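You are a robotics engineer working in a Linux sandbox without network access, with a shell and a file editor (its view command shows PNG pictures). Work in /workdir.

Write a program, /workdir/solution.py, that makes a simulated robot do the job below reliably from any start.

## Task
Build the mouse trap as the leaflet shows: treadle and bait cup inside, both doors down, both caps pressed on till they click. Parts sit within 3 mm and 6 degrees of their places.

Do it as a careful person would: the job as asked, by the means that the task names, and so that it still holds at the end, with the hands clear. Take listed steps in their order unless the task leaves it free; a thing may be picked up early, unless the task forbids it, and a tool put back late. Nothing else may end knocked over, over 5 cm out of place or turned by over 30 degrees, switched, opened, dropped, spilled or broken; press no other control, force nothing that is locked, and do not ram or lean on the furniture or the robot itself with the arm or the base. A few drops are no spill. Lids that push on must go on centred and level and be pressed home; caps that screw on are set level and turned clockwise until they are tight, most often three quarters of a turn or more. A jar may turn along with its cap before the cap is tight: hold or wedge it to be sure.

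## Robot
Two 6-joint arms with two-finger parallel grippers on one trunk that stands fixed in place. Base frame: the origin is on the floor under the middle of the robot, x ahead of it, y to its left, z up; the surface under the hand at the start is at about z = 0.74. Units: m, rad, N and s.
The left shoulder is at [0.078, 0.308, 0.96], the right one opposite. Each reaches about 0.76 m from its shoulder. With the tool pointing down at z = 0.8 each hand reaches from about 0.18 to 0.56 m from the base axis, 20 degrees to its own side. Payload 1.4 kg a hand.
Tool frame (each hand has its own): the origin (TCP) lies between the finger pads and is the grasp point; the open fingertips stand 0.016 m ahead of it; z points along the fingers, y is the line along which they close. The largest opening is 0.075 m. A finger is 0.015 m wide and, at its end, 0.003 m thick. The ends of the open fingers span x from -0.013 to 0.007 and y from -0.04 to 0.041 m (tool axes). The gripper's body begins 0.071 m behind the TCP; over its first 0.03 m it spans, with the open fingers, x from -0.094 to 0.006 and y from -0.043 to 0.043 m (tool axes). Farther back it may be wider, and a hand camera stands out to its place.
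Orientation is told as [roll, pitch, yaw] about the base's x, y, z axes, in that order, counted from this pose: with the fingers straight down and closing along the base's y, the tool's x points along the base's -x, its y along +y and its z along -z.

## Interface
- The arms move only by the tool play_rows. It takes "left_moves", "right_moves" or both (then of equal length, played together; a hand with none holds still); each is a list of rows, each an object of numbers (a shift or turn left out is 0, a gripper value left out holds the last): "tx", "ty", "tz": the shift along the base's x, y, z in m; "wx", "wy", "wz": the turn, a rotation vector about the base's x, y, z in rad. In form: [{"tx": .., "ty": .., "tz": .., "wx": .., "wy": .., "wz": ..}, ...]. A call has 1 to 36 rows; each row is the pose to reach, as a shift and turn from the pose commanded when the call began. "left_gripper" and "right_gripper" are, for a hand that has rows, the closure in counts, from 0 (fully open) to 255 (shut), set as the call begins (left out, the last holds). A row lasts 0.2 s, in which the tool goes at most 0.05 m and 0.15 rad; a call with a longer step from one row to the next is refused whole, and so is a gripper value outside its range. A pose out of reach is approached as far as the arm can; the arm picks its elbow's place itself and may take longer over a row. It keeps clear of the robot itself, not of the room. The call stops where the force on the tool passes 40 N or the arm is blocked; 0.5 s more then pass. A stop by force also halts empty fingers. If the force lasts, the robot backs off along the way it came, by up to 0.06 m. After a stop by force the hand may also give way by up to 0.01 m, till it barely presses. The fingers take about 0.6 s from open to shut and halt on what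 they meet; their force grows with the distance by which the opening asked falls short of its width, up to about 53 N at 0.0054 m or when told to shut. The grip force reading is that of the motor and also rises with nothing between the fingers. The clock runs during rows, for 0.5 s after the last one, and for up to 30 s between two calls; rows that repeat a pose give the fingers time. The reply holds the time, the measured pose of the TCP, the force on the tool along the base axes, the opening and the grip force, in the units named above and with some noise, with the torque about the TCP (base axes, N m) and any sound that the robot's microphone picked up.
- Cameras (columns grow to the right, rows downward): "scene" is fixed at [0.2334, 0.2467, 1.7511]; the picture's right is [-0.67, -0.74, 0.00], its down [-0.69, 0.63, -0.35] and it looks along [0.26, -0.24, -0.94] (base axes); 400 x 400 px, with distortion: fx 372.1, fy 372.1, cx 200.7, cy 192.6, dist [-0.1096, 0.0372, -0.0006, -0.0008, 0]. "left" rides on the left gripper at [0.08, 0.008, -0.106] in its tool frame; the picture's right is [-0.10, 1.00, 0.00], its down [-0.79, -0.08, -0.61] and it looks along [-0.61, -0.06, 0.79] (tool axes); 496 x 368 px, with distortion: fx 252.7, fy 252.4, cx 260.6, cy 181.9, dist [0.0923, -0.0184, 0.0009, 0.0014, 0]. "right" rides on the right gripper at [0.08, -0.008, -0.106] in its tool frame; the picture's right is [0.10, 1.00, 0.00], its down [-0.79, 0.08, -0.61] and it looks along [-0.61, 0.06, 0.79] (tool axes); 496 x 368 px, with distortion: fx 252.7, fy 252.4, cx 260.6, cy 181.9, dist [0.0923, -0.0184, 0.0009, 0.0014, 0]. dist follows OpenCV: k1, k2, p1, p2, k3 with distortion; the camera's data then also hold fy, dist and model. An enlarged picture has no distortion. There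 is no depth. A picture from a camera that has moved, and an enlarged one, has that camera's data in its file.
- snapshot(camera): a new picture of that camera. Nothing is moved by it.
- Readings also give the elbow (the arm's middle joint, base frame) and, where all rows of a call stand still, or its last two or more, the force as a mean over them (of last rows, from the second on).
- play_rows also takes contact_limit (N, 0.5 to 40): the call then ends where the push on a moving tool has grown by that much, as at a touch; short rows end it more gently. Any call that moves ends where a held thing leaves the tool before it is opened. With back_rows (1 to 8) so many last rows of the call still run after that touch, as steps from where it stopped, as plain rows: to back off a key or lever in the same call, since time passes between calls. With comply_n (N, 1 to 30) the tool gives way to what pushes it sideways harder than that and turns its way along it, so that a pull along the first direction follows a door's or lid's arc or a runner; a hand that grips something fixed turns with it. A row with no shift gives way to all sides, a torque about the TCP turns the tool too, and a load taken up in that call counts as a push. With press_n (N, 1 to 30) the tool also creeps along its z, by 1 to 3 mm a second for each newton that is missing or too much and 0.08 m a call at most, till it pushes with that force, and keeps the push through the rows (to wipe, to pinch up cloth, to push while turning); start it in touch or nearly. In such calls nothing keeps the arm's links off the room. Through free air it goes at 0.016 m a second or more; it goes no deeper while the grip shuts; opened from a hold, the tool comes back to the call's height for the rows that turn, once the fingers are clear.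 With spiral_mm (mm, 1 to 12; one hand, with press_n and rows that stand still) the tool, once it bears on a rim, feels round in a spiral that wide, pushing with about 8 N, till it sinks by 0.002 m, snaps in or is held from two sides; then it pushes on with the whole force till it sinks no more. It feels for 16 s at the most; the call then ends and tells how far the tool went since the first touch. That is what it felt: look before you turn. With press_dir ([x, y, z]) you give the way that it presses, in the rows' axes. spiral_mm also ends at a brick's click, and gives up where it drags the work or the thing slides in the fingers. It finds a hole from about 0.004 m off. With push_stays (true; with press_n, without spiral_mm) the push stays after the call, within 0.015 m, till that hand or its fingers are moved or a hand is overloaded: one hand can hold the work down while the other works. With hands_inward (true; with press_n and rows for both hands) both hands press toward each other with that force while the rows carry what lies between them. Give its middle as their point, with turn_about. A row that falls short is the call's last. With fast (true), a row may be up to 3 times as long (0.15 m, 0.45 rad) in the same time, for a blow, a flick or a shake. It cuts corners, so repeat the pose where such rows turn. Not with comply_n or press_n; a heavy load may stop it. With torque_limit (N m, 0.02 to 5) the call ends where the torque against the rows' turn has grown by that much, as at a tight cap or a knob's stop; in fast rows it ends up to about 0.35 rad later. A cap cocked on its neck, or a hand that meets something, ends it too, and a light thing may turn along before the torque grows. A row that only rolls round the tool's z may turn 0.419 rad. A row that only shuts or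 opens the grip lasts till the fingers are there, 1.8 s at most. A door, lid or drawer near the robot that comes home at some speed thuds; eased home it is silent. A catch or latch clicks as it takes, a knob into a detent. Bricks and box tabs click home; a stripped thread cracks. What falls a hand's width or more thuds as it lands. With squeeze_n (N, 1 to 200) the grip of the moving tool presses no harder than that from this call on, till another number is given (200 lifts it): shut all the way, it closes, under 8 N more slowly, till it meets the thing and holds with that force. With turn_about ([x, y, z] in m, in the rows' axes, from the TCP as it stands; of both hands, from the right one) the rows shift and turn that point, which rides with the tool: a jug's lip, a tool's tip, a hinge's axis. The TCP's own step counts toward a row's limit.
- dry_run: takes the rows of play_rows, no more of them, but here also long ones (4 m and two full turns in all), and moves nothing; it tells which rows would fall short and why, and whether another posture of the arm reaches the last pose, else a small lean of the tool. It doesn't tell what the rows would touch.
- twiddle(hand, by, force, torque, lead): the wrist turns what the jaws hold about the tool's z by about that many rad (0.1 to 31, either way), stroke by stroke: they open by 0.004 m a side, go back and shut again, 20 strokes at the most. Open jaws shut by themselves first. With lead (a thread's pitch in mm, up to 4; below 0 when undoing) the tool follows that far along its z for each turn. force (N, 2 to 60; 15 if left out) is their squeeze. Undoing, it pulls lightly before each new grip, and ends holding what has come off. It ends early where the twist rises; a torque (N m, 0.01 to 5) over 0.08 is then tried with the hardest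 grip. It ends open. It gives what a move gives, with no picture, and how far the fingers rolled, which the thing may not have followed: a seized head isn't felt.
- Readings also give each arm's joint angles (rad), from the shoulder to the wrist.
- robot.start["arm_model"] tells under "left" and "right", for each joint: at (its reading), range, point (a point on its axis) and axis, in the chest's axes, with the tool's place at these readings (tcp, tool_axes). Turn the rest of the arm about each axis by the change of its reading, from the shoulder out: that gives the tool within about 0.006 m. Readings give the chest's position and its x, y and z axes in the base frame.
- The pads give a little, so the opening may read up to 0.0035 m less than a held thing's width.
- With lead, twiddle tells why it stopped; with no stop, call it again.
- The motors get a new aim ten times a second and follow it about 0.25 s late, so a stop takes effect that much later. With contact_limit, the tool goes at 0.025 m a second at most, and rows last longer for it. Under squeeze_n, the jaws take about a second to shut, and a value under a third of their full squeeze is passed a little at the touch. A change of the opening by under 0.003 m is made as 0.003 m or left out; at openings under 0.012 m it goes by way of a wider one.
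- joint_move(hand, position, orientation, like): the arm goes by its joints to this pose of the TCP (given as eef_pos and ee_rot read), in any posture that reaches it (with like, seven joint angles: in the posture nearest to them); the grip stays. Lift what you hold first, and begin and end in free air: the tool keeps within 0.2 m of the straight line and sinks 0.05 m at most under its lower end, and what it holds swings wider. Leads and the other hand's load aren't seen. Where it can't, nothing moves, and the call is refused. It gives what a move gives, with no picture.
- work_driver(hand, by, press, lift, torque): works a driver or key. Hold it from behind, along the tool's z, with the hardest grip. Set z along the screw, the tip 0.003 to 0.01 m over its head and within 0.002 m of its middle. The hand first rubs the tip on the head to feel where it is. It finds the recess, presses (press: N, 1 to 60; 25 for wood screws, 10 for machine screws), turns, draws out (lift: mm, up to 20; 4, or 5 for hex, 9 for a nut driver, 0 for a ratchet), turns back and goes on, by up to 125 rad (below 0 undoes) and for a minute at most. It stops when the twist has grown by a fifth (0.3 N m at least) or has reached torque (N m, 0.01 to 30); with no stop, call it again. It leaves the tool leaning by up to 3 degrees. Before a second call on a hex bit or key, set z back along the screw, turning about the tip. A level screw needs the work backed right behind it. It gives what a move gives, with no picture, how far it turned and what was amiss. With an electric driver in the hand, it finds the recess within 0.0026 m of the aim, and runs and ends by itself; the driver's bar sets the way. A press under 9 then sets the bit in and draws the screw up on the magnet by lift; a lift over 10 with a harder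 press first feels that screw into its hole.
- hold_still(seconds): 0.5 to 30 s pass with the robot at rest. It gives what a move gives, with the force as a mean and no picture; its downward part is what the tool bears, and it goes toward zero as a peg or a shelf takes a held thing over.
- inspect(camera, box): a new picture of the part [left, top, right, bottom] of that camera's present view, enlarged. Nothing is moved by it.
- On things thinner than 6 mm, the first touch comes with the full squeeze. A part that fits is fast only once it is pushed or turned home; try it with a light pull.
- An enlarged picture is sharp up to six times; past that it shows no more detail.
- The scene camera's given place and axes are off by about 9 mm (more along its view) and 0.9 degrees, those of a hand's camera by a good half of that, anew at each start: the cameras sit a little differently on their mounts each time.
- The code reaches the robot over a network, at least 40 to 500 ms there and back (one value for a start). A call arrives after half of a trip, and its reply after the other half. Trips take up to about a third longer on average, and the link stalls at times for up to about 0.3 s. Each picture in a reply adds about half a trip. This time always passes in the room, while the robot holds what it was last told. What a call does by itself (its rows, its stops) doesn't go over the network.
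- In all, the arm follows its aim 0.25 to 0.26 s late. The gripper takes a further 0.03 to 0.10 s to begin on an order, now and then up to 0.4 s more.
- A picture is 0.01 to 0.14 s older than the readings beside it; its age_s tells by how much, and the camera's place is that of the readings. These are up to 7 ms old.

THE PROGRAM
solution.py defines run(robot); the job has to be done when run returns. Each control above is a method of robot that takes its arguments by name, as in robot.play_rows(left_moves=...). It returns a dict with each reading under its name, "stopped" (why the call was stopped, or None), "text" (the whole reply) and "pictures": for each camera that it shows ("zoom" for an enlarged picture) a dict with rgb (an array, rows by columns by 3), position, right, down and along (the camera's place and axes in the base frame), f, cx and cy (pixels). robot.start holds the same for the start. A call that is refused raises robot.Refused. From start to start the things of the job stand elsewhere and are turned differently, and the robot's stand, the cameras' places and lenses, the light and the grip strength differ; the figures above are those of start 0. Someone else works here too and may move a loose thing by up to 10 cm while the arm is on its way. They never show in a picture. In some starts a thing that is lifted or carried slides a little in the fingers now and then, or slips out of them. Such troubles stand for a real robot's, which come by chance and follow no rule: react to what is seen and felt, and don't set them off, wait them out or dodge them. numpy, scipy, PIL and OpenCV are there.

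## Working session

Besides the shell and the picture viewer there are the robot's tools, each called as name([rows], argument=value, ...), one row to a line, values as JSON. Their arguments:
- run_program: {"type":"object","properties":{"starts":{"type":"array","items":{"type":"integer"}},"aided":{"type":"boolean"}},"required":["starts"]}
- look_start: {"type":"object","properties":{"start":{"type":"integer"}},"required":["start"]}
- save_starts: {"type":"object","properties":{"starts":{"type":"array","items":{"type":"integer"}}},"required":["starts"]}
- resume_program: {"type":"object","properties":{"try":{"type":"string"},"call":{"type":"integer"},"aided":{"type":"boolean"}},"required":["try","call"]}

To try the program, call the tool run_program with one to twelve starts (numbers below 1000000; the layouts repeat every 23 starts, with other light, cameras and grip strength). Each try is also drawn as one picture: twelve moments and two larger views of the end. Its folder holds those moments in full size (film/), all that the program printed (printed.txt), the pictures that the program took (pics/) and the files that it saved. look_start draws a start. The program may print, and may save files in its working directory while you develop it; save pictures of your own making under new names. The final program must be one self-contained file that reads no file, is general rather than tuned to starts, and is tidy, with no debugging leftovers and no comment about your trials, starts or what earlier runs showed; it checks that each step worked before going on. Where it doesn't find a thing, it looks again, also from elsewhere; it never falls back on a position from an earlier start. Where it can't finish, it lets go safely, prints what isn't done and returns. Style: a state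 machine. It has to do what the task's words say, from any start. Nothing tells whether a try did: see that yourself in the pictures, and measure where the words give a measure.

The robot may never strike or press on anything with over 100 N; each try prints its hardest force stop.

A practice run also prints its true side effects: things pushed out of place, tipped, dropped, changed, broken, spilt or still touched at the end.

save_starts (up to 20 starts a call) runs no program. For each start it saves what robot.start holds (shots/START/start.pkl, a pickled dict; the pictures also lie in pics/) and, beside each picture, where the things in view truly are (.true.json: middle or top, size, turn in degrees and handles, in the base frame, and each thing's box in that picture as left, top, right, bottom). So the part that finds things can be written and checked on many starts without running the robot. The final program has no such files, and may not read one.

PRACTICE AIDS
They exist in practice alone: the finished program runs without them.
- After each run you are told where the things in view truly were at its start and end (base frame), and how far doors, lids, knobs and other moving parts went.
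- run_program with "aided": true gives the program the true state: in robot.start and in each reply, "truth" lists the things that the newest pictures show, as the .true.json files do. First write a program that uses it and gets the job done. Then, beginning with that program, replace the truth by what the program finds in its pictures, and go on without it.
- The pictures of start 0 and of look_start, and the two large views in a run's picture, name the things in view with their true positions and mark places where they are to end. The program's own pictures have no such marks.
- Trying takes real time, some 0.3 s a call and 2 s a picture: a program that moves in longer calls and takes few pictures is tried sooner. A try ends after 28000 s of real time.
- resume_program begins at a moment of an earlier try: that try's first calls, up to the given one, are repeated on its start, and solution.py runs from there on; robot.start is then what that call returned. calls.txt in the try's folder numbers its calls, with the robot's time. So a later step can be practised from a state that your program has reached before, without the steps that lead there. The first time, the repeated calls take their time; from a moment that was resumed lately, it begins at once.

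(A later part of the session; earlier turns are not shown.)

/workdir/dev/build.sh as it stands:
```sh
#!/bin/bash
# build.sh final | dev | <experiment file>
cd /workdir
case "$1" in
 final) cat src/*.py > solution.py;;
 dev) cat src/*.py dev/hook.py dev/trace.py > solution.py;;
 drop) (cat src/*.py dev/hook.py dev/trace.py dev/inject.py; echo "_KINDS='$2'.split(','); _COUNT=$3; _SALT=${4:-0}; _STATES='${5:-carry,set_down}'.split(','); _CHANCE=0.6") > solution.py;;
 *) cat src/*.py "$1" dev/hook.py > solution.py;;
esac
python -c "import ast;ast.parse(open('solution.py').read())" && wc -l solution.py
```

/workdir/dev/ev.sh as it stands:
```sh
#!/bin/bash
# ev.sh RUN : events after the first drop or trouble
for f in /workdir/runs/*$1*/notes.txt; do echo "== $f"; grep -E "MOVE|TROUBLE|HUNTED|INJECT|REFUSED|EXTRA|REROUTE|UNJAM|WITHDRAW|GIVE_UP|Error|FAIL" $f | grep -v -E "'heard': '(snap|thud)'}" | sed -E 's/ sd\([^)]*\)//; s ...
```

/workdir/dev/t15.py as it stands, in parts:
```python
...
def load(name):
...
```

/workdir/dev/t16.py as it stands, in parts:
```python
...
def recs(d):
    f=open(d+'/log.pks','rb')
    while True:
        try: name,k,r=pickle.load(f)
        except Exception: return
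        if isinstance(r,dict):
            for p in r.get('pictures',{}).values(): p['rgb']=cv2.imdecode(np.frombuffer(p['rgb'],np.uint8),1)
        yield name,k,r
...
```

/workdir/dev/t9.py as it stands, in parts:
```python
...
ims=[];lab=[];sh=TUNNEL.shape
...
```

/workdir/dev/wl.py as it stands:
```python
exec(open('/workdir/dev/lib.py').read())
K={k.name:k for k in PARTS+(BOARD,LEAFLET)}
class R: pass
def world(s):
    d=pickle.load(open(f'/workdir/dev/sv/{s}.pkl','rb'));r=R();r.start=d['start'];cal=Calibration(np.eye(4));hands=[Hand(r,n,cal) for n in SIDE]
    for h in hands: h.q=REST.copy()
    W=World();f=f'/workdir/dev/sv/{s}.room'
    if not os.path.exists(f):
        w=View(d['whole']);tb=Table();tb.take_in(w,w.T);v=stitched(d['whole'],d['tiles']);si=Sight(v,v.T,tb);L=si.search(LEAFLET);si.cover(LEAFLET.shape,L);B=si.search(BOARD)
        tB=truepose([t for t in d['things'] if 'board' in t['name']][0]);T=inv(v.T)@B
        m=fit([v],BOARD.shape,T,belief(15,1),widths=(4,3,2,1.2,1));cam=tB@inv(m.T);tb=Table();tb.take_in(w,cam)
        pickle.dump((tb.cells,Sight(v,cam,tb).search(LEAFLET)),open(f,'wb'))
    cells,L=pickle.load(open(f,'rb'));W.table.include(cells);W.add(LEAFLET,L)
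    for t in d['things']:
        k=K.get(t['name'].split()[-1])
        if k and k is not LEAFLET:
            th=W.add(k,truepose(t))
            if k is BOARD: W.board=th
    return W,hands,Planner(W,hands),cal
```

```bash
cd /workdir/dev; cat /tmp/n1.txt /tmp/n2.txt | cut -c1-220 | grep -v -E "^(10|0|12|13|14|5|6|7|8) "; pkill -f "t12.py none"; grep -n -A8 "^def _truth" trace.py; cat hook.py; timeout 500 python t12.py none 0 10 & timeout 500 python t12.py none 0 18; wait
```

```text
21 650s  han:R12h24> boa:L30h37> tre:L24h49 cup:R12h36 gui:L24h49 gui:L12h19> gui:R12h108 tun:L21h19> tun:L36h21 doo:R24h118 doo:R24h94 han:R12h62 cap:R12h112 cap:R36h89
22 453s  tre:R12h20> cap:R12h20> boa:L5h20> tre:R12h31 cup:L36h21 gui:L12h34 gui:L36h22 tun:L36h22 doo:R24h116 doo:R24h106 han:R12h112 cap:R12h102 cap:L12h36
9 538s  han:R12h23> boa:L30h25> tre:L24h21 cup:L12h36 gui:L12h40 gui:L36h36 tun:L36h23 doo:R24h116 doo:R24h106 han:R12h52 cap:R12h87 cap:L12h57
37:def _truth(job_robot, kind, T):
38-    c = [t for t in (job_robot.truth or []) if t['name'].split()[-1] == kind.name]
39-    if not c: return ''
40-    p = apply(T, kind.shape.middle)
41-    t = min(c, key=lambda t: np.hypot(*(p[:2] - t['centre'][:2]))); f = 360 / kind.folds
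42-    return ' truth%s yaw%.0f' % (np.round((p - t['centre']) / MM, 1), (yaw_of(T) / DEG - t['yaw'] + f / 2) % f - f / 2)
43-_wrap(Eyes, 'measure_fingers', lambda s, r, h: note(' fingers', _shot('fingers')))
44-_wrap(Eyes, 'measure_board', lambda s, r, h, *a, **k: note(' board', _shot('board'), 'FAIL' if r is None else _truth(s.robot, BOARD, r)))
45-_wrap(Eyes, 'measure_loose', lambda s, r, h, th, *a: th.kind is BOARD or note(' loose', _shot('loose'), 'FAIL' if r is None else _truth(s.robot, th.kind, r)))

# ======================================================== development hook (not part of the final program)
import pickle as _pk, os as _os, time as _tm, traceback as _tb
np.set_printoptions(precision=4, suppress=True, linewidth=200)
class _Rec:
    def __init__(s, robot):
        s._r = robot; s.start = robot.start; s.Refused = robot.Refused; s.n = 0; s.truth = robot.start.get('truth')
        s.f = open('log.pks', 'wb'); s._put('start', {}, robot.start)
    def _put(s, name, k, r):
        if isinstance(r, dict):
            r = dict(r); r['pictures'] = {c: {**p, 'rgb': cv2.imencode('.png', p['rgb'], [cv2.IMWRITE_PNG_COMPRESSION, 1])[1].tobytes()} for c, p in r.get('pictures', {}).items()}
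        _pk.dump((name, k, r), s.f); s.f.flush()
    def __getattr__(s, name):
        def call(**k):
            s.n += 1; _G['n'] = s.n
            try: r = getattr(s._r, name)(**k)
            except s.Refused as e:
                s._put(name, k, 'refused: ' + str(e)); note('REFUSED', name, e); raise
            s._put(name, k, r)
            if r.get('truth'): s.truth = r['truth']
            if 'time' in r: _G['t'] = r['time']
            if r.get('stopped'): note('STOP', r['stopped'][:110])
            extra = {a: b for a, b in r.items() if not a.startswith(('left_', 'right_', 'chest', 'stop', 'time', 'text', 'pictures', 'truth')) and 'times; it has' not in a and 'joints allow' not in a and a != 'taken'}
            if extra: note('EXTRA', str(extra)[:300])
            return r
        return call
_G = {'n': 0, 't': 0, 'f': None, 'k': 0}
def note(*a):
    if _G['f'] is None: _G['f'] = open('notes.txt', 'w')
    print('[%d %.0fs]' % (_G['n'], _G['t']), *a, file=_G['f'], flush=True)
def mmdeg(T):
    d = log6(T) if np.ndim(T) == 2 else T
    return '(%.2f %.2f %.2f | %.2f %.2f %.2f)' % (*(d[:3] / MM), *(d[3:] / DEG))
_run = run
def run(robot):
    t0 = _tm.process_time()
    try: _run(robot if isinstance(robot, _Rec) or type(robot).__name__ == "Replay" else _Rec(robot))
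    except Exception:
        note(_tb.format_exc()); print(_tb.format_exc()[-600:])
    print('calls', _G['n'], 'cpu %.0f' % (_tm.process_time() - t0))
18 72s  cap:R12h31> boa:R30h60> tre:R0h51 cup:R12h36 gui:L36h44 gui:L46h20 DRAG:r66/2[-0.04  0.  ]r66 DRAG:l55/7[-0.14  0.  ]r55 tun:R29h45> tun:R12h100 doo:R0h62 doo:R24h56 han:R12h114 cap:R12h52 cap:R12h130
10 93s  cap:R36h28> tre:R0h43 cup:R24h34 gui:L36h32 gui:L46h49 tun:R36h112 doo:R12h116 doo:R24h62 han:R0h81 cap:R12h118 cap:R12h96
```

```bash
cd /workdir; df -h . | tail -1; du -sh runs/033_start77 runs; grep -n "truth" dev/trace.py | cut -c1-140; dev/build.sh dev
```

```text
/dev/vda        252G   11G   72G  13% /
185M	runs/033_start77
8.1G	runs
4:_G['shots'] = []; _G['truth'] = {}
37:def _truth(job_robot, kind, T):
38:    c = [t for t in (job_robot.truth or []) if t['name'].split()[-1] == kind.name]
42:    return ' truth%s yaw%.0f' % (np.round((p - t['centre']) / MM, 1), (yaw_of(T) / DEG - t['yaw'] + f / 2) % f - f / 2)
44:_wrap(Eyes, 'measure_board', lambda s, r, h, *a, **k: note(' board', _shot('board'), 'FAIL' if r is None else _truth(s.robot, BOARD, r)))
45:_wrap(Eyes, 'measure_loose', lambda s, r, h, th, *a: th.kind is BOARD or note(' loose', _shot('loose'), 'FAIL' if r is None else _truth(s
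46:_wrap(Eyes, 'measure_held', lambda s, r, h: note(' held', _shot('held'), 'w%.1f' % (h.width / MM), _truth(s.robot, h.load.kind, h.tool() 
49:_wrap(Eyes, 'find_board', lambda s, r, *a: note(' scene board', r and _truth(s.robot, BOARD, s.world.board.T)))
50:_wrap(Eyes, 'take_stock', lambda s, r, *a: note(' stock', [t.kind.name + _truth(s.robot, t.kind, t.T) for t in s.world.of(*PARTS)], 'miss
90:    note(' HUNTED', _G['h'], s.kind.name, [(round(float(j[0])), round(float(j[1]), 2)) for j in js[:4]], 'NONE' if r is None else 'at %s 
3071 solution.py
```

run_program(starts=[64,67,68,69,70,71,72,73,81,82,83,102], aided=false)

```text
start 64: the program ran to its end; ended at 1293 s after 803 calls; force stops 0; side effects: none; picture: runs/034_start64/film.png
truly, at the start (base frame, m): trap board middle [0.576, -0.159, 0.784], turned 58.0 degrees; trap treadle middle [0.449, -0.041, 0.754], turned -75.0 degrees; bait cup middle [0.408, -0.392, 0.752], turned 106.0 degrees; mesh tunnel middle [0.738, -0.033, 0.77], turned 101.0 degrees; carrying handle middle [0.312, -0.279, 0.759], turned 46.0 degrees; door guide middle [0.611, 0.054, 0.779], turned -117.0 degrees; drop door middle [0.289, -0.432, 0.797], turned -135.0 degrees; door guide middle [0.52, 0.009, 0.779], turned -168.0 degrees; drop door middle [0.25, -0.472, 0.797], turned -135.0 degrees; push cap middle [0.398, -0.316, 0.748], turned 49.0 degrees; push cap middle [0.431, -0.152, 0.748], turned 124.0 degrees; mouse trap leaflet middle [0.66, -0.376, 0.873], turned -134.0 degrees
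truly, at the end (base frame, m): trap board middle [0.332, -0.241, 0.784], turned 28.0 degrees; trap treadle middle [0.311, -0.252, 0.768], turned 28.0 degrees; bait cup middle [0.365, -0.223, 0.766], turned 132.0 degrees; mesh tunnel middle [0.332, -0.241, 0.784], turned 28.0 degrees; carrying handle middle [0.331, -0.241, 0.833], turned 28.0 degrees; door guide middle [0.402, -0.204, 0.793], turned -152.0 degrees; drop door middle [0.262, -0.278, 0.805], turned -152.0 degrees; door guide middle [0.262, -0.278, 0.793], turned 28.0 degrees; drop door middle [0.402, -0.205, 0.805], turned -152.0 degrees; push cap middle [0.311, -0.203, 0.827], turned 31.0 degrees; push cap middle [0.352, -0.279, 0.827], turned 76.0 degrees
The trap is built.
calls 803 cpu 319

start 67: the program ran to its end; ended at 1871 s after 1344 calls; force stops 12, the hardest at 47 N; side effects: none; picture: runs/034_start67/film.png
truly, at the start (base frame, m): trap board middle [0.546, 0.154, 0.784], turned 1.0 degrees; trap treadle middle [0.574, 0.287, 0.754], turned 13.0 degrees; bait cup middle [0.394, 0.002, 0.752], turned 142.0 degrees; mesh tunnel middle [0.592, 0.405, 0.77], turned 96.0 degrees; carrying handle middle [0.458, -0.149, 0.759], turned 28.0 degrees; door guide middle [0.44, 0.315, 0.779], turned -81.0 degrees; drop door middle [0.56, -0.251, 0.797], turned -90.0 degrees; door guide middle [0.472, 0.258, 0.779], turned -85.0 degrees; drop door middle [0.56, -0.307, 0.797], turned -90.0 degrees; push cap middle [0.622, -0.079, 0.748], turned -101.0 degrees; push cap middle [0.44, -0.018, 0.748], turned -8.0 degrees
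truly, at the end (base frame, m): trap board middle [0.413, -0.173, 0.784], turned 90.0 degrees; trap treadle middle [0.413, -0.196, 0.768], turned 90.0 degrees; bait cup middle [0.413, -0.135, 0.766], turned 112.0 degrees; mesh tunnel middle [0.592, 0.405, 0.77], turned 96.0 degrees; carrying handle middle [0.444, -0.393, 0.759], turned 62.0 degrees; door guide middle [0.432, 0.357, 0.748], turned 100.0 degrees; drop door middle [0.56, -0.251, 0.797], turned -90.0 degrees; door guide middle [0.471, 0.265, 0.748], turned 95.0 degrees; drop door middle [0.56, -0.307, 0.797], turned -90.0 degrees; push cap middle [0.622, -0.079, 0.748], turned -101.0 degrees; push cap middle [0.44, -0.018, 0.748], turned -8.0 degrees
carry: the handle has slipped out of the fingers
The guide is nowhere to be seen.
The guide is nowhere to be seen.
approach: the arm was stopped
approach: the arm was stopped
approach: the arm was stopped
approach: the arm was stopped
approach: the arm was stopped
grasp: the arm was stopped
approach: the arm was stopped
approach: the arm was stopped
approach: the arm was stopped
approach: the arm was stopped
grasp: the fingers do not hold the guide as they should
grasp: the arm was stopped
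approach: the arm was stopped
hunt: the arm was stopped
Not built in: guide, guide, tunnel, door, door, handle, cap, cap
calls 1344 cpu 1534

start 68: the program ran to its end; ended at 1408 s after 854 calls; force stops 0; side effects: none; picture: runs/034_start68/film.png
truly, at the start (base frame, m): trap board middle [0.502, 0.118, 0.784], turned 101.0 degrees; trap treadle middle [0.374, -0.03, 0.754], turned 40.0 degrees; bait cup middle [0.614, 0.34, 0.752], turned -179.0 degrees; mesh tunnel middle [0.602, 0.439, 0.77], turned -50.0 degrees; carrying handle middle [0.537, -0.329, 0.759], turned -58.0 degrees; door guide middle [0.395, 0.49, 0.779], turned -70.0 degrees; drop door middle [0.56, -0.151, 0.797], turned -90.0 degrees; door guide middle [0.394, 0.318, 0.779], turned -112.0 degrees; drop door middle [0.56, -0.207, 0.797], turned -90.0 degrees; push cap middle [0.372, 0.26, 0.748], turned 6.0 degrees; push cap middle [0.433, -0.11, 0.748], turned -176.0 degrees
truly, at the end (base frame, m): trap board middle [0.409, 0.026, 0.784], turned 86.0 degrees; trap treadle middle [0.408, 0.003, 0.768], turned 86.0 degrees; bait cup middle [0.411, 0.064, 0.766], turned 116.0 degrees; mesh tunnel middle [0.409, 0.027, 0.784], turned -94.0 degrees; carrying handle middle [0.409, 0.026, 0.833], turned -94.0 degrees; door guide middle [0.403, -0.053, 0.793], turned -94.0 degrees; drop door middle [0.402, -0.053, 0.805], turned -94.0 degrees; door guide middle [0.414, 0.105, 0.793], turned -94.0 degrees; drop door middle [0.415, 0.105, 0.805], turned -94.0 degrees; push cap middle [0.451, 0.023, 0.827], turned -13.0 degrees; push cap middle [0.366, 0.029, 0.827], turned 44.0 degrees
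The trap is built.
calls 854 cpu 281

start 69: the program ran to its end; ended at 1230 s after 805 calls; force stops 0; side effects: none; picture: runs/034_start69/film.png
truly, at the start (base frame, m): trap board middle [0.526, 0.098, 0.784], turned -89.0 degrees; trap treadle middle [0.38, 0.027, 0.754], turned 2.0 degrees; bait cup middle [0.473, -0.074, 0.752], turned -75.0 degrees; mesh tunnel middle [0.565, 0.332, 0.77], turned -70.0 degrees; carrying handle middle [0.429, -0.288, 0.759], turned -121.0 degrees; door guide middle [0.406, 0.372, 0.779], turned -74.0 degrees; drop door middle [0.56, -0.201, 0.797], turned -90.0 degrees; door guide middle [0.43, 0.273, 0.779], turned -104.0 degrees; drop door middle [0.56, -0.257, 0.797], turned -90.0 degrees; push cap middle [0.522, -0.134, 0.748], turned 14.0 degrees; push cap middle [0.564, -0.081, 0.748], turned 81.0 degrees
truly, at the end (base frame, m): trap board middle [0.38, -0.013, 0.784], turned -89.0 degrees; trap treadle middle [0.38, 0.01, 0.768], turned -89.0 degrees; bait cup middle [0.381, -0.051, 0.766], turned -76.0 degrees; mesh tunnel middle [0.38, -0.013, 0.784], turned -89.0 degrees; carrying handle middle [0.381, -0.013, 0.833], turned -89.0 degrees; door guide middle [0.382, -0.092, 0.793], turned -89.0 degrees; drop door middle [0.38, 0.066, 0.805], turned -89.0 degrees; door guide middle [0.379, 0.066, 0.793], turned -89.0 degrees; drop door middle [0.383, -0.091, 0.805], turned 91.0 degrees; push cap middle [0.423, -0.012, 0.827], turned 28.0 degrees; push cap middle [0.337, -0.014, 0.827], turned 96.0 degrees
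carry: the guide has slipped out of the fingers
carry: the board is not seen
The trap is built.
calls 805 cpu 245

start 70: the program ran to its end; ended at 1591 s after 1147 calls; force stops 0; side effects: none; picture: runs/034_start70/film.png
truly, at the start (base frame, m): trap board middle [0.51, 0.072, 0.784], turned 82.0 degrees; trap treadle middle [0.628, 0.241, 0.754], turned 59.0 degrees; bait cup middle [0.503, 0.384, 0.752], turned 97.0 degrees; mesh tunnel middle [0.597, 0.373, 0.77], turned 109.0 degrees; carrying handle middle [0.374, -0.022, 0.759], turned -36.0 degrees; door guide middle [0.39, 0.364, 0.779], turned -103.0 degrees; drop door middle [0.56, -0.251, 0.797], turned -90.0 degrees; door guide middle [0.426, 0.259, 0.779], turned -94.0 degrees; drop door middle [0.56, -0.307, 0.797], turned -90.0 degrees; push cap middle [0.494, -0.17, 0.748], turned -111.0 degrees; push cap middle [0.433, -0.18, 0.748], turned -10.0 degrees
truly, at the end (base frame, m): trap board middle [0.413, -0.031, 0.784], turned 97.0 degrees; trap treadle middle [0.416, -0.054, 0.768], turned 97.0 degrees; bait cup middle [0.408, 0.008, 0.766], turned -92.0 degrees; mesh tunnel middle [0.413, -0.031, 0.784], turned 97.0 degrees; carrying handle middle [0.412, -0.031, 0.833], turned -83.0 degrees; door guide middle [0.403, 0.047, 0.793], turned -83.0 degrees; drop door middle [0.404, 0.048, 0.805], turned -83.0 degrees; door guide middle [0.422, -0.109, 0.793], turned -83.0 degrees; drop door middle [0.422, -0.109, 0.805], turned -83.0 degrees; push cap middle [0.455, -0.025, 0.827], turned -103.0 degrees; push cap middle [0.37, -0.036, 0.827], turned -2.0 degrees
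carry: the treadle has slipped out of the fingers
carry: the arm was stopped
recover: the cup has slipped out of the fingers
carry: the cup has slipped out of the fingers
carry: the cup has slipped out of the fingers
carry: the handle has slipped out of the fingers
The trap is built.
calls 1147 cpu 451

start 71: the program ran to its end; ended at 1192 s after 689 calls; force stops 0; side effects: none; picture: runs/034_start71/film.png
truly, at the start (base frame, m): trap board middle [0.494, 0.038, 0.784], turned -93.0 degrees; trap treadle middle [0.37, 0.007, 0.754], turned 54.0 degrees; bait cup middle [0.347, 0.084, 0.752], turned -115.0 degrees; mesh tunnel middle [0.585, 0.397, 0.77], turned -88.0 degrees; carrying handle middle [0.404, -0.149, 0.759], turned -122.0 degrees; door guide middle [0.371, 0.378, 0.779], turned -121.0 degrees; drop door middle [0.56, -0.201, 0.797], turned -90.0 degrees; door guide middle [0.397, 0.21, 0.779], turned -74.0 degrees; drop door middle [0.56, -0.257, 0.797], turned -90.0 degrees; push cap middle [0.498, -0.298, 0.748], turned -141.0 degrees; push cap middle [0.315, -0.056, 0.748], turned 45.0 degrees
truly, at the end (base frame, m): trap board middle [0.417, -0.172, 0.784], turned -93.0 degrees; trap treadle middle [0.419, -0.15, 0.768], turned -93.0 degrees; bait cup middle [0.415, -0.211, 0.766], turned -133.0 degrees; mesh tunnel middle [0.417, -0.173, 0.784], turned -93.0 degrees; carrying handle middle [0.416, -0.173, 0.833], turned -93.0 degrees; door guide middle [0.422, -0.094, 0.793], turned -93.0 degrees; drop door middle [0.423, -0.093, 0.805], turned -93.0 degrees; door guide middle [0.413, -0.251, 0.793], turned -93.0 degrees; drop door middle [0.414, -0.251, 0.805], turned -93.0 degrees; push cap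 middle [0.46, -0.174, 0.827], turned -144.0 degrees; push cap middle [0.374, -0.17, 0.827], turned 11.0 degrees
The trap is built.
calls 689 cpu 215

start 72: the program ran to its end; ended at 1049 s after 654 calls; force stops 0; side effects: none; picture: runs/034_start72/film.png
truly, at the start (base frame, m): trap board middle [0.565, 0.14, 0.784], turned 91.0 degrees; trap treadle middle [0.508, -0.081, 0.754], turned -98.0 degrees; bait cup middle [0.375, 0.313, 0.752], turned 7.0 degrees; mesh tunnel middle [0.516, 0.342, 0.77], turned -6.0 degrees; carrying handle middle [0.323, -0.15, 0.759], turned 126.0 degrees; door guide middle [0.347, 0.404, 0.779], turned -54.0 degrees; drop door middle [0.51, -0.201, 0.797], turned -90.0 degrees; door guide middle [0.33, 0.254, 0.779], turned -96.0 degrees; drop door middle [0.51, -0.257, 0.797], turned -90.0 degrees; push cap middle [0.444, -0.117, 0.748], turned 127.0 degrees; push cap middle [0.333, -0.039, 0.748], turned -16.0 degrees
truly, at the end (base frame, m): trap board middle [0.351, 0.04, 0.784], turned 91.0 degrees; trap treadle middle [0.351, 0.016, 0.768], turned 91.0 degrees; bait cup middle [0.35, 0.078, 0.766], turned -65.0 degrees; mesh tunnel middle [0.351, 0.04, 0.784], turned -89.0 degrees; carrying handle middle [0.351, 0.04, 0.833], turned 91.0 degrees; door guide middle [0.352, -0.039, 0.793], turned -89.0 degrees; drop door middle [0.353, -0.039, 0.805], turned -89.0 degrees; door guide middle [0.349, 0.119, 0.793], turned -89.0 degrees; drop door middle [0.35, 0.119, 0.805], turned -89.0 degrees; push cap middle [0.394, 0.041, 0.827], turned 131.0 degrees; push cap middle [0.308, 0.039, 0.827], turned -44.0 degrees
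The trap is built.
calls 654 cpu 206

start 73: the program ran to its end; ended at 922 s after 651 calls; force stops 0; side effects: none; picture: runs/034_start73/film.png
truly, at the start (base frame, m): trap board middle [0.436, -0.109, 0.784], turned 84.0 degrees; trap treadle middle [0.411, 0.1, 0.754], turned 48.0 degrees; bait cup middle [0.427, 0.211, 0.752], turned 170.0 degrees; mesh tunnel middle [0.749, 0.229, 0.77], turned 153.0 degrees; carrying handle middle [0.711, -0.396, 0.759], turned 26.0 degrees; door guide middle [0.499, 0.306, 0.779], turned -113.0 degrees; drop door middle [0.56, -0.351, 0.797], turned -90.0 degrees; door guide middle [0.534, 0.121, 0.779], turned -113.0 degrees; drop door middle [0.56, -0.407, 0.797], turned -90.0 degrees; push cap middle [0.44, -0.256, 0.748], turned -60.0 degrees; push cap middle [0.356, -0.304, 0.748], turned -29.0 degrees
truly, at the end (base frame, m): trap board middle [0.437, -0.109, 0.784], turned 84.0 degrees; trap treadle middle [0.435, -0.133, 0.768], turned 84.0 degrees; bait cup middle [0.441, -0.072, 0.766], turned 134.0 degrees; mesh tunnel middle [0.437, -0.109, 0.784], turned 84.0 degrees; carrying handle middle [0.438, -0.109, 0.833], turned 84.0 degrees; door guide middle [0.445, -0.031, 0.793], turned -96.0 degrees; drop door middle [0.43, -0.187, 0.805], turned -96.0 degrees; door guide middle [0.429, -0.187, 0.793], turned -96.0 degrees; drop door middle [0.446, -0.031, 0.805], turned -96.0 degrees; push cap middle [0.48, -0.114, 0.827], turned -36.0 degrees; push cap middle [0.394, -0.105, 0.827], turned -18.0 degrees
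The trap is built.
calls 651 cpu 179

start 81: the program ran to its end; ended at 1701 s after 1324 calls; force stops 0; side effects: none; picture: runs/034_start81/film.png
truly, at the start (base frame, m): trap board middle [0.524, 0.052, 0.784], turned -55.0 degrees; trap treadle middle [0.388, 0.216, 0.754], turned -175.0 degrees; bait cup middle [0.546, 0.243, 0.752], turned 165.0 degrees; mesh tunnel middle [0.61, 0.345, 0.77], turned -84.0 degrees; carrying handle middle [0.729, -0.218, 0.759], turned 54.0 degrees; door guide middle [0.466, 0.423, 0.779], turned -123.0 degrees; drop door middle [0.56, -0.201, 0.797], turned -90.0 degrees; door guide middle [0.385, 0.296, 0.779], turned -108.0 degrees; drop door middle [0.56, -0.257, 0.797], turned -90.0 degrees; push cap middle [0.428, -0.228, 0.748], turned 137.0 degrees; push cap middle [0.514, -0.117, 0.748], turned -66.0 degrees
truly, at the end (base frame, m): trap board middle [0.426, -0.065, 0.784], turned -99.0 degrees; trap treadle middle [0.43, -0.043, 0.768], turned -99.0 degrees; bait cup middle [0.42, -0.103, 0.766], turned 94.0 degrees; mesh tunnel middle [0.426, -0.065, 0.784], turned -99.0 degrees; carrying handle middle [0.425, -0.066, 0.833], turned 81.0 degrees; door guide middle [0.437, 0.013, 0.793], turned -99.0 degrees; drop door middle [0.437, 0.013, 0.805], turned -99.0 degrees; door guide middle [0.413, -0.143, 0.793], turned -99.0 degrees; drop door middle [0.413, -0.143, 0.805], turned -99.0 degrees; push cap middle [0.468, -0.072, 0.827], turned 142.0 degrees; push cap middle [0.383, -0.058, 0.827], turned -75.0 degrees
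unjam: the tunnel does not go into its place
The trap is built.
calls 1324 cpu 267

start 82: the program ran to its end; ended at 1238 s after 805 calls; force stops 0; side effects: none; picture: runs/034_start82/film.png
truly, at the start (base frame, m): trap board middle [0.523, 0.127, 0.784], turned 117.0 degrees; trap treadle middle [0.424, -0.118, 0.754], turned -6.0 degrees; bait cup middle [0.369, 0.182, 0.752], turned 9.0 degrees; mesh tunnel middle [0.624, 0.384, 0.77], turned 74.0 degrees; carrying handle middle [0.364, -0.239, 0.759], turned 44.0 degrees; door guide middle [0.484, 0.38, 0.779], turned -84.0 degrees; drop door middle [0.51, -0.201, 0.797], turned -90.0 degrees; door guide middle [0.353, 0.326, 0.779], turned -101.0 degrees; drop door middle [0.51, -0.257, 0.797], turned -90.0 degrees; push cap middle [0.423, -0.055, 0.748], turned -7.0 degrees; push cap middle [0.593, -0.111, 0.748], turned 66.0 degrees
truly, at the end (base frame, m): trap board middle [0.399, 0.033, 0.784], turned 177.0 degrees; trap treadle middle [0.421, 0.032, 0.768], turned 177.0 degrees; bait cup middle [0.361, 0.035, 0.766], turned -24.0 degrees; mesh tunnel middle [0.399, 0.033, 0.784], turned -3.0 degrees; carrying handle middle [0.399, 0.033, 0.833], turned 177.0 degrees; door guide middle [0.478, 0.028, 0.793], turned 177.0 degrees; drop door middle [0.32, 0.037, 0.805], turned 177.0 degrees; door guide middle [0.32, 0.037, 0.793], turned 177.0 degrees; drop door middle [0.477, 0.027, 0.805], turned -3.0 degrees; push cap middle [0.401, 0.076, 0.827], turned -70.0 degrees; push cap middle [0.396, -0.01, 0.827], turned 107.0 degrees
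carry: the board is not seen
carry: the board is not seen
carry: the board is not seen
The trap is built.
calls 805 cpu 526

start 83: the program ran to its end; ended at 1002 s after 695 calls; force stops 0; side effects: none; picture: runs/034_start83/film.png
truly, at the start (base frame, m): trap board middle [0.534, 0.135, 0.784], turned -84.0 degrees; trap treadle middle [0.37, 0.096, 0.754], turned -73.0 degrees; bait cup middle [0.551, 0.333, 0.752], turned 126.0 degrees; mesh tunnel middle [0.59, 0.446, 0.77], turned -102.0 degrees; carrying handle middle [0.409, -0.161, 0.759], turned 49.0 degrees; door guide middle [0.4, 0.427, 0.779], turned -111.0 degrees; drop door middle [0.56, -0.151, 0.797], turned -90.0 degrees; door guide middle [0.441, 0.307, 0.779], turned -86.0 degrees; drop door middle [0.56, -0.207, 0.797], turned -90.0 degrees; push cap middle [0.441, -0.009, 0.748], turned -20.0 degrees; push cap middle [0.446, -0.252, 0.748], turned 52.0 degrees
truly, at the end (base frame, m): trap board middle [0.424, -0.068, 0.784], turned -84.0 degrees; trap treadle middle [0.421, -0.045, 0.768], turned -84.0 degrees; bait cup middle [0.428, -0.106, 0.766], turned 72.0 degrees; mesh tunnel middle [0.424, -0.068, 0.784], turned 96.0 degrees; carrying handle middle [0.425, -0.068, 0.833], turned 96.0 degrees; door guide middle [0.415, 0.01, 0.793], turned -83.0 degrees; drop door middle [0.415, 0.01, 0.805], turned -83.0 degrees; door guide middle [0.433, -0.147, 0.793], turned -84.0 degrees; drop door middle [0.433, -0.146, 0.805], turned -83.0 degrees; push cap middle [0.381, -0.073, 0.827], turned -29.0 degrees; push cap middle [0.467, -0.063, 0.827], turned 88.0 degrees
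The trap is built.
calls 695 cpu 159

start 102: the program ran to its end; ended at 1233 s after 774 calls; force stops 0; side effects: none; picture: runs/034_start102/film.png
truly, at the start (base frame, m): trap board middle [0.422, -0.182, 0.784], turned 20.0 degrees; trap treadle middle [0.295, -0.086, 0.754], turned 25.0 degrees; bait cup middle [0.491, -0.011, 0.752], turned -111.0 degrees; mesh tunnel middle [0.603, -0.071, 0.77], turned -6.0 degrees; carrying handle middle [0.426, -0.362, 0.759], turned 139.0 degrees; door guide middle [0.653, 0.074, 0.779], turned -149.0 degrees; drop door middle [0.254, -0.397, 0.797], turned -135.0 degrees; door guide middle [0.536, 0.071, 0.779], turned -117.0 degrees; drop door middle [0.214, -0.436, 0.797], turned -135.0 degrees; push cap middle [0.175, -0.27, 0.748], turned -105.0 degrees; push cap middle [0.254, -0.14, 0.748], turned -11.0 degrees; mouse trap leaflet middle [0.632, -0.344, 0.873], turned -135.0 degrees
truly, at the end (base frame, m): trap board middle [0.329, -0.228, 0.784], turned 20.0 degrees; trap treadle middle [0.308, -0.237, 0.768], turned 20.0 degrees; bait cup middle [0.365, -0.214, 0.766], turned -120.0 degrees; mesh tunnel middle [0.331, -0.228, 0.784], turned 20.0 degrees; carrying handle middle [0.329, -0.228, 0.833], turned 21.0 degrees; door guide middle [0.404, -0.2, 0.793], turned -160.0 degrees; drop door middle [0.256, -0.256, 0.805], turned -160.0 degrees; door guide middle [0.255, -0.256, 0.793], turned -160.0 degrees; drop door middle [0.404, -0.201, 0.805], turned -160.0 degrees; push cap middle [0.175, -0.27, 0.748], turned -105.0 degrees; push cap middle [0.314, -0.187, 0.827], turned -5.0 degrees; mouse trap leaflet middle [0.632, -0.344, 0.873], turned -135.0 degrees
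There is no way to fetch the cap.
There is no way to fetch the cap.
There is no way to fetch the cap.
There is no way to fetch the cap.
There is no way to fetch the cap.
Not built in: cap
calls 774 cpu 267
```

```bash
cd /workdir/dev; ./ev.sh 034_start67 1 | grep -v "board #" | cut -c1-170 | head -70; ./ev.sh 034_start102 1 | grep -v "board #" | cut -c1-170
```

```text
== /workdir/runs/034_start67/notes.txt
[60] MOVE handle right 12 w13 0.2 0.0 [ 0.4481 -0.1536] -> [ 0.425 -0.4 ]
[78] TROUBLE the handle has slipped out of the fingers
[132] HUNTED 1 handle [(344, 0.85), (344, 0.85)] at [ 0.45 -0.239 0.738] up [0. 0. 1.] low -2.1
[132] MOVE handle right 24 w13 0.3 0.2 [ 0.4503 -0.2385] -> [ 0.425 -0.4 ]
[167] MOVE board left 50 w6 2.1 1.5 [0.5423 0.1476] -> [ 0.4 -0.175]
[199] MOVE treadle left 24 w4 0.5 0.2 [0.5719 0.2799] -> [0.4 0.125]
[234] MOVE treadle right 24 w4 0.3 0.3 [0.3979 0.1245] -> seat
[276] MOVE cup right 12 w24 0.0 0.0 [ 0.3867 -0.0012] -> seat
[318] MOVE guide left 24 w16 0.2 0.7 [0.4387 0.3103] -> seat
[422] HUNTED 2 guide [(0, 0.0), (0, 0.0)] NONE
[459] HUNTED 3 guide [(5, 0.37), (5, 0.37)] NONE
[496] HUNTED 4 guide [(0, 0.0), (0, 0.0)] NONE
[533] HUNTED 5 guide [(0, 0.0), (0, 0.0)] NONE
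[587] MOVE guide left 24 w16 0.2 0.7 [0.2911 0.5306] -> seat
[596] loose #86 q0.38 n216 FAIL
[596] WITHDRAW
[597] MOVE guide left 24 w16 0.2 0.7 [0.4697 0.2522] -> seat
[700] HUNTED 6 guide [(0, 0.0), (0, 0.0)] NONE
[737] HUNTED 7 guide [(7, 0.38), (2, 0.36)] NONE
[774] HUNTED 8 guide [(0, 0.0), (0, 0.0)] NONE
[811] HUNTED 9 guide [(0, 0.0), (0, 0.0)] NONE
[872] MOVE guide left 36 w16 0.8 0.8 [0.3062 0.7037] -> seat
[874] EXTRA {'the left forearm leant on something, up to 10 N': ''}
[874] TROUBLE the arm was stopped
[875] EXTRA {'the left forearm leant on something, up to 10 N': ''}
[894] MOVE guide left 46 w16 1.3 1.3 [0.3062 0.7037] -> seat
[897] TROUBLE the arm was stopped
[917] MOVE guide left 38 w16 1.9 0.8 [0.3062 0.7037] -> seat
[920] TROUBLE the arm was stopped
[940] MOVE guide left 36 w16 2.2 0.8 [0.3062 0.7037] -> seat
[943] TROUBLE the arm was stopped
[963] MOVE guide left 36 w16 2.3 0.8 [0.3062 0.7037] -> seat
[966] TROUBLE the arm was stopped
[986] MOVE guide left 46 w16 1.6 1.6 [0.3062 0.7037] -> seat
[992] TROUBLE the arm was stopped
[1012] MOVE guide left 38 w16 2.0 0.8 [0.3109 0.7014] -> seat
[1015] TROUBLE the arm was stopped
[1035] MOVE guide left 47 w16 2.4 1.3 [0.3109 0.7014] -> seat
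[1038] TROUBLE the arm was stopped
[1058] MOVE guide left 47 w16 2.5 1.3 [0.3109 0.7014] -> seat
[1061] TROUBLE the arm was stopped
[1081] MOVE guide left 46 w16 2.8 1.3 [0.3109 0.7014] -> seat
[1084] TROUBLE the arm was stopped
[1104] MOVE guide left 12 w16 0.0 0.0 [0.2843 0.5302] -> [0.35 0.05]
[1126] TROUBLE the fingers do not hold the guide as they should
[1148] MOVE guide left 0 w16 0.0 0.1 [0.2808 0.5198] -> [0.375 0.05 ]
[1151] EXTRA {'the left forearm leant on something, up to 12 N': ''}
[1154] EXTRA {'the left forearm leant on something, up to 19 N': ''}
[1154] TROUBLE the arm was stopped
[1174] MOVE guide left 38 w16 3.4 0.8 [0.3109 0.7014] -> seat
[1177] TROUBLE the arm was stopped
[1197] MOVE guide left 46 w16 3.0 1.3 [0.3109 0.7014] -> seat
[1301] HUNTED 10 guide [(0, 0.0), (0, 0.0)] NONE
[1338] HUNTED 11 guide [(1, 0.35), (1, 0.35)] NONE
[1340] TROUBLE the arm was stopped
[1340] GIVE_UP
== /workdir/runs/034_start102/notes.txt
[111] MOVE board right 5 w6 0.0 0.0 [ 0.4181 -0.1801] -> [ 0.325 -0.225]
[142] MOVE treadle right 0 w4 0.0 0.0 [ 0.2903 -0.0843] -> seat
[183] MOVE cup right 24 w24 0.2 0.2 [ 0.4864 -0.0078] -> seat
[224] MOVE guide left 36 w16 0.9 1.1 [0.5314 0.0735] -> seat
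[268] MOVE guide left 46 w16 2.1 1.6 [0.6483 0.0768] -> seat
[321] MOVE tunnel right 36 w56 0.7 0.7 [ 0.5987 -0.069 ] -> [ 0.475 -0.025]
[354] MOVE tunnel right 12 w56 0.4 0.4 [ 0.4792 -0.0214] -> seat
[413] MOVE door right 0 w39 0.1 0.2 [ 0.2499 -0.3961] -> seat
[472] MOVE door right 0 w39 0.1 0.4 [ 0.2089 -0.4369] -> seat
[533] MOVE handle right 15 w13 0.4 0.4 [ 0.4225 -0.3608] -> seat
[575] MOVE cap right 0 w15 0.0 0.1 [ 0.2494 -0.1383] -> seat
[770] GIVE_UP
```

View /workdir/runs/034_start67/film.png

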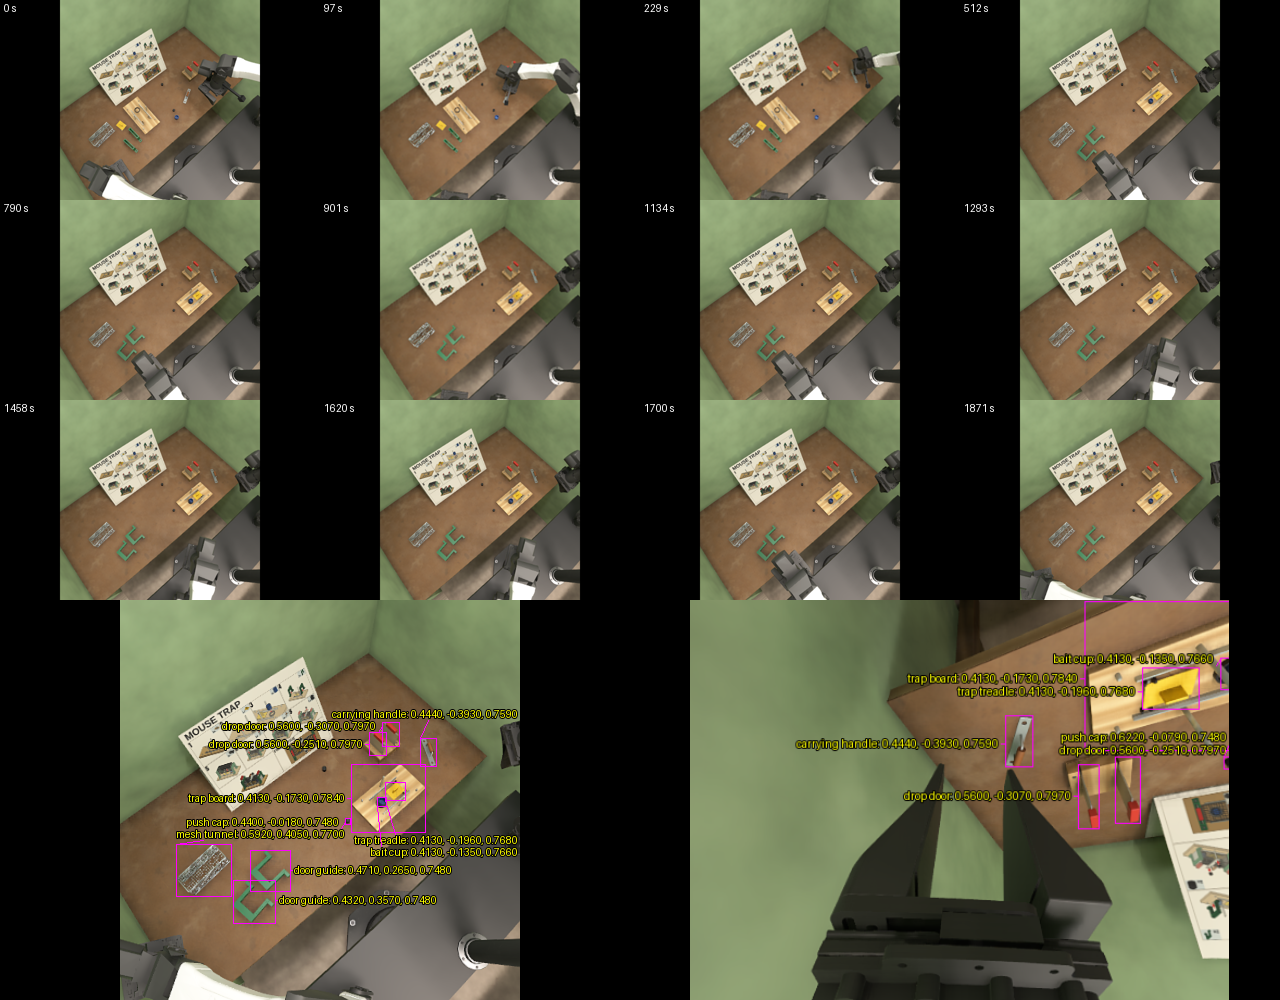

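```bash
cd /workdir/dev; cat w.sh ov.py | head -30; sed -n '/^\[167 /,/^\[234 /p' ../runs/034_start67/notes.txt | cut -c1-150 | head -50; sed -n '/^\[318 /,/^\[422 /p' ../runs/034_start67/notes.txt | cut -c1-190; grep stock ../runs/034_start67/notes.txt | cut -c1-170 | tail -22
```

```text
w () 
{ 
    sed -E 's/ sd\([^)]*\)//; s/ cpu [0-9]+//' runs/$1/notes.txt | awk -F'[][ ]' -v a=$2 -v b=$3 '$2>=a && $2<=b' | cut -c1-170
}
cd /workdir; w $@
import sys,cv2,glob,numpy as np
run=glob.glob('/workdir/runs/*'+sys.argv[1])[-1] if not sys.argv[1][0]=='/' else sys.argv[1]
run=sorted(glob.glob('/workdir/runs/*'+sys.argv[1]))[-1] if not sys.argv[1][0]=='/' else sys.argv[1]
ks=[]
for a in sys.argv[2:]:
    ks+=list(range(int(a.split('-')[0]),int(a.split('-')[-1])+1))
ims=[cv2.imread(f'{run}/ov/{k:03d}.jpg') for k in ks];ims=[cv2.resize(i,(496,369)) for i in ims if i is not None]
n=3 if len(ims)>4 else 2
if len(ims)<=2: ims=[cv2.resize(i,None,fx=1.5,fy=1.5,interpolation=cv2.INTER_CUBIC) for i in ims];n=len(ims)
while len(ims)%n: ims.append(ims[0]*0)
cv2.imwrite('/workdir/dev/o.png',np.vstack([np.hstack(ims[k:k+n]) for k in range(0,len(ims),n)]))
[167 234s]  loose #29 q0.88 n189 d(0.12 0.33 -0.87 | 0.07 -0.64 0.11) sd(0.1 0.5 0.6|0.2 0.2 0.1) 
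[167 234s] PLAN cpu 59
[167 234s] MOVE board left lean 50 w6 cost 2.1 1.5 [0.5423 0.1476] -> [ 0.4   -0.175]
[167 234s] APPROACH cpu 61
[169 241s]  grip 25.0 -> 25.0
[171 246s]  board #30 q0.76 n508 d(-2.10 0.13 -1.43 | 0.23 0.30 -0.13) sd(0.2 0.5 0.3|0.1 0.1 0.1) 
[171 246s] GRASP cpu 61
[172 251s]  settle (0.53 -0.46 0.47 | 0.55 -0.25 0.22) looks 0
[173 251s]  board #31 q0.72 n606 d(0.53 0.82 -0.51 | -0.03 0.02 0.10) sd(0.1 0.2 0.1|0.1 0.1 0.1) 
[180 258s]  descend 0.6 (0.17 0.23 0.58 | -0.39 -0.00 0.00) lags [0.5, -2.1, -0.8, 0.2, 1.4, 0.1, 1.4, 0.6] F [-1.4, -0.2, 0.1]
[181 261s]  grip 0.0 -> 5.3
[181 261s] LIFT cpu 62
[183 262s]  held #32 q0.77 n539 d(-0.19 -0.07 0.62 | -0.04 0.04 -0.25) sd(0.1 0.2 0.1|0.1 0.1 0.1) w5.3 
[183 262s] CARRY cpu 62
[185 277s] SET_DOWN cpu 63
[186 278s]  settle (-3.87 -0.22 0.21 | -0.12 0.38 1.20) looks 0
[187 278s]  held #33 q0.78 n620 d(0.01 0.24 -0.06 | -0.02 -0.03 0.00) sd(0.1 0.2 0.1|0.1 0.1 0.1) w5.3 
[195 287s]  descend 15.5 (1.75 -2.31 15.47 | 0.22 -0.55 -0.61) lags [0.7, 1.7, 0.8, 1.1, 2.1, 2.0, 3.4, 7.2] F [-1.5, 0.3, 3.6]
[195 287s] RELEASE cpu 63
[197 290s]  grip 25.0 -> 25.3
[199 294s]  board #34 q0.75 n520 d(-2.04 1.01 4.68 | -0.01 0.88 -0.55) sd(0.1 0.5 0.3|0.1 0.1 0.1) 
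[199 294s] VERIFY cpu 64
[199 294s] PLAN cpu 64
[199 294s] MOVE treadle left lean 24 w4 cost 0.5 0.2 [0.5719 0.2799] -> [0.4   0.125]
[199 294s] APPROACH cpu 76
[200 308s]  grip 23.0 -> 22.3
[203 312s]  loose #35 q0.75 n184 d(-0.04 -0.05 -0.05 | 0.00 -0.02 0.14) sd(0.5 0.1 0.6|0.2 0.3 0.2) 
[203 312s] GRASP cpu 77
[204 316s]  settle (-0.45 -0.16 0.78 | -0.28 -0.15 -0.09) looks 0
[205 316s]  loose #36 q0.71 n179 d(-0.48 -0.01 -0.31 | 0.11 0.01 -0.03) sd(0.4 0.1 0.4|0.2 0.2 0.2) 
[206 318s]  settle (0.45 0.26 0.44 | 0.33 -0.02 -0.09) looks 1
[207 318s]  loose #37 q0.72 n188 d(-0.27 -0.02 -0.07 | 0.25 -0.24 -0.03) sd(0.3 0.1 0.3|0.2 0.2 0.2) 
[214 325s]  descend 0.4 (-0.08 0.47 0.35 | 0.34 -0.02 0.04) lags [0.4, 0.1, -0.5, 0.6, 0.3, 0.6, 0.1, 0.4] F [0.2, 0.1, 0.0]
[215 328s]  grip 0.0 -> 3.0
[215 328s] LIFT cpu 77
[217 329s]  held #38 q0.81 n151 d(0.13 0.03 0.07 | -0.05 0.06 -0.02) sd(0.3 0.1 0.2|0.2 0.2 0.2) w3.0 
[217 329s] CARRY cpu 77
[218 338s] SET_DOWN cpu 78
[219 340s]  settle (0.33 0.23 1.73 | -0.24 0.02 -0.10) looks 0
[220 340s]  held #39 q0.82 n160 d(-0.03 -0.03 -0.08 | 0.13 0.10 0.05) sd(0.2 0.1 0.2|0.2 0.2 0.2) w3.0 
[229 349s]  descend 11.2 (-0.66 -0.21 11.16 | 0.12 -0.01 0.47) lags [1.0, 0.8, 0.9, 1.1, 0.8, 0.3, 4.3, 6.9] F [-4.1, 2.2, 19.9]
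[229 349s] RELEASE cpu 78
[231 352s]  grip 23.0 -> 23.0
[234 356s]  loose #40 q0.74 n195 d(-0.02 0.01 -0.04 | 0.18 -0.06 -0.01) sd(0.5 0.1 0.6|0.2 0.3 0.2) 
[318 484s] PLAN cpu 107
[318 484s] MOVE guide left lean 24 w16 cost 0.2 0.7 [0.4387 0.3103] -> seat
[318 484s] APPROACH cpu 114
[320 496s]  grip 35.0 -> 35.0
[322 498s]  forget guide
[322 498s] PLAN cpu 115
[322 498s] SURVEY cpu 115
[334 503s]  stock ['door', 'door', 'guide', 'tunnel', 'cap', 'cap', 'handle'] missing ['guide']
[345 509s]  stock ['door', 'door', 'guide', 'tunnel', 'cap', 'cap', 'handle'] missing ['guide']
[355 509s]  stock ['door', 'door', 'guide', 'tunnel', 'cap', 'cap', 'handle'] missing ['guide']
[358 521s]  stock ['door', 'door', 'guide', 'tunnel', 'cap', 'cap', 'handle'] missing ['guide']
[360 524s]  stock ['door', 'door', 'guide', 'tunnel', 'cap', 'cap', 'handle'] missing ['guide']
[362 531s]  stock ['door', 'door', 'guide', 'tunnel', 'cap', 'cap', 'handle'] missing ['guide']
[364 534s]  stock ['door', 'door', 'guide', 'tunnel', 'cap', 'cap', 'handle'] missing ['guide']
[367 541s]  stock ['door', 'door', 'guide', 'tunnel', 'cap', 'cap', 'handle'] missing ['guide']
[369 544s]  stock ['door', 'door', 'guide', 'tunnel', 'cap', 'cap', 'handle'] missing ['guide']
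[371 549s]  stock ['door', 'door', 'guide', 'tunnel', 'cap', 'cap', 'handle'] missing ['guide']
[373 553s]  stock ['door', 'door', 'guide', 'tunnel', 'cap', 'cap', 'handle'] missing ['guide']
[373 553s] PLAN cpu 124
[373 553s] HUNT cpu 124
[388 569s]  board #72 q0.00 n0 d(0.00 0.00 0.00 | 0.00 0.00 0.00) sd(1.5 2.1 1.4|0.2 0.1 0.2) FAIL
[400 576s]  board #73 q0.00 n0 d(0.00 0.00 0.00 | 0.00 0.00 0.00) sd(1.4 2.2 1.4|0.2 0.2 0.2) FAIL
[412 582s]  board #74 q0.00 n0 d(0.00 0.00 0.00 | 0.00 0.00 0.00) sd(1.7 2.2 1.9|0.2 0.2 0.2) FAIL
[422 582s]  HUNTED 2 guide [(0, 0.0), (0, 0.0), (0, 0.0), (0, 0.0)] NONE
[642 878s]  stock ['door', 'door', 'tunnel', 'cap', 'cap', 'handle', 'guide'] missing ['guide']
[645 885s]  stock ['door', 'door', 'tunnel', 'cap', 'cap', 'handle', 'guide'] missing ['guide']
[647 887s]  stock ['door', 'door', 'tunnel', 'cap', 'cap', 'handle', 'guide'] missing ['guide']
[649 892s]  stock ['door', 'door', 'tunnel', 'cap', 'cap', 'handle', 'guide'] missing ['guide']
[651 897s]  stock ['door', 'door', 'tunnel', 'cap', 'cap', 'handle', 'guide'] missing ['guide']
[844 1128s]  stock ['door', 'door', 'tunnel', 'cap', 'cap', 'handle', 'guide'] missing ['guide']
[855 1134s]  stock ['door', 'door', 'tunnel', 'cap', 'cap', 'handle', 'guide'] missing ['guide']
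[865 1134s]  stock ['door', 'door', 'tunnel', 'cap', 'cap', 'handle', 'guide'] missing ['guide']
[868 1146s]  stock ['door', 'door', 'tunnel', 'cap', 'cap', 'handle', 'guide'] missing ['guide']
[870 1149s]  stock ['door', 'door', 'tunnel', 'cap', 'cap', 'handle', 'guide'] missing ['guide']
[872 1156s]  stock ['door', 'door', 'tunnel', 'cap', 'cap', 'handle', 'guide', 'guide'] missing []
[1213 1694s]  stock ['door', 'door', 'tunnel', 'cap', 'cap', 'handle', 'guide'] missing ['guide']
[1224 1700s]  stock ['door', 'door', 'tunnel', 'cap', 'cap', 'handle', 'guide'] missing ['guide']
[1234 1700s]  stock ['door', 'door', 'tunnel', 'cap', 'cap', 'handle', 'guide'] missing ['guide']
[1237 1712s]  stock ['door', 'door', 'tunnel', 'cap', 'cap', 'handle', 'guide'] missing ['guide']
[1239 1715s]  stock ['door', 'door', 'tunnel', 'cap', 'cap', 'handle', 'guide'] missing ['guide']
[1241 1722s]  stock ['door', 'door', 'tunnel', 'cap', 'cap', 'handle', 'guide'] missing ['guide']
[1243 1726s]  stock ['door', 'door', 'tunnel', 'cap', 'cap', 'handle', 'guide'] missing ['guide']
[1246 1733s]  stock ['door', 'door', 'tunnel', 'cap', 'cap', 'handle', 'guide'] missing ['guide']
[1248 1735s]  stock ['door', 'door', 'tunnel', 'cap', 'cap', 'handle', 'guide'] missing ['guide']
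[1250 1740s]  stock ['door', 'door', 'tunnel', 'cap', 'cap', 'handle', 'guide'] missing ['guide']
[1252 1745s]  stock ['door', 'door', 'tunnel', 'cap', 'cap', 'handle', 'guide'] missing ['guide']
```

```bash
cd /workdir/dev; cat > pics.py <<'EOF'
# pics.py RUN call call ... : the raw pictures of these calls (plain snapshots) from the log
import sys,pickle,glob,cv2,numpy as np
run=sorted(glob.glob('/workdir/runs/*'+sys.argv[1]))[-1];want=[int(a) for a in sys.argv[2:]];ims=[]
f=open(run+'/log.pks','rb');n=-1
while want:
    try: name,k,r=pickle.load(f)
    except EOFError: break
    n+=1
    if n>=want[0] and isinstance(r,dict) and r.get('pictures'):
        want.pop(0)
        for c,p in r['pictures'].items():
            im=cv2.imdecode(np.frombuffer(p['rgb'],np.uint8),1)[...,::-1];im=cv2.resize(im,(496,369));im=np.ascontiguousarray(im)
            cv2.putText(im,f'{n} {name} {c} {r.get("time",0):.0f}s',(4,14),0,0.5,(255,255,255),2);ims.append(im)
while len(ims)%3: ims.append(ims[0]*0)
cv2.imwrite('/workdir/dev/o.png',np.vstack([np.hstack(ims[k:k+3]) for k in range(0,len(ims),3)]))
EOF
python pics.py 034_start67 173 183 202 205 217 220 233 322 871
```

```text
(no output)
```

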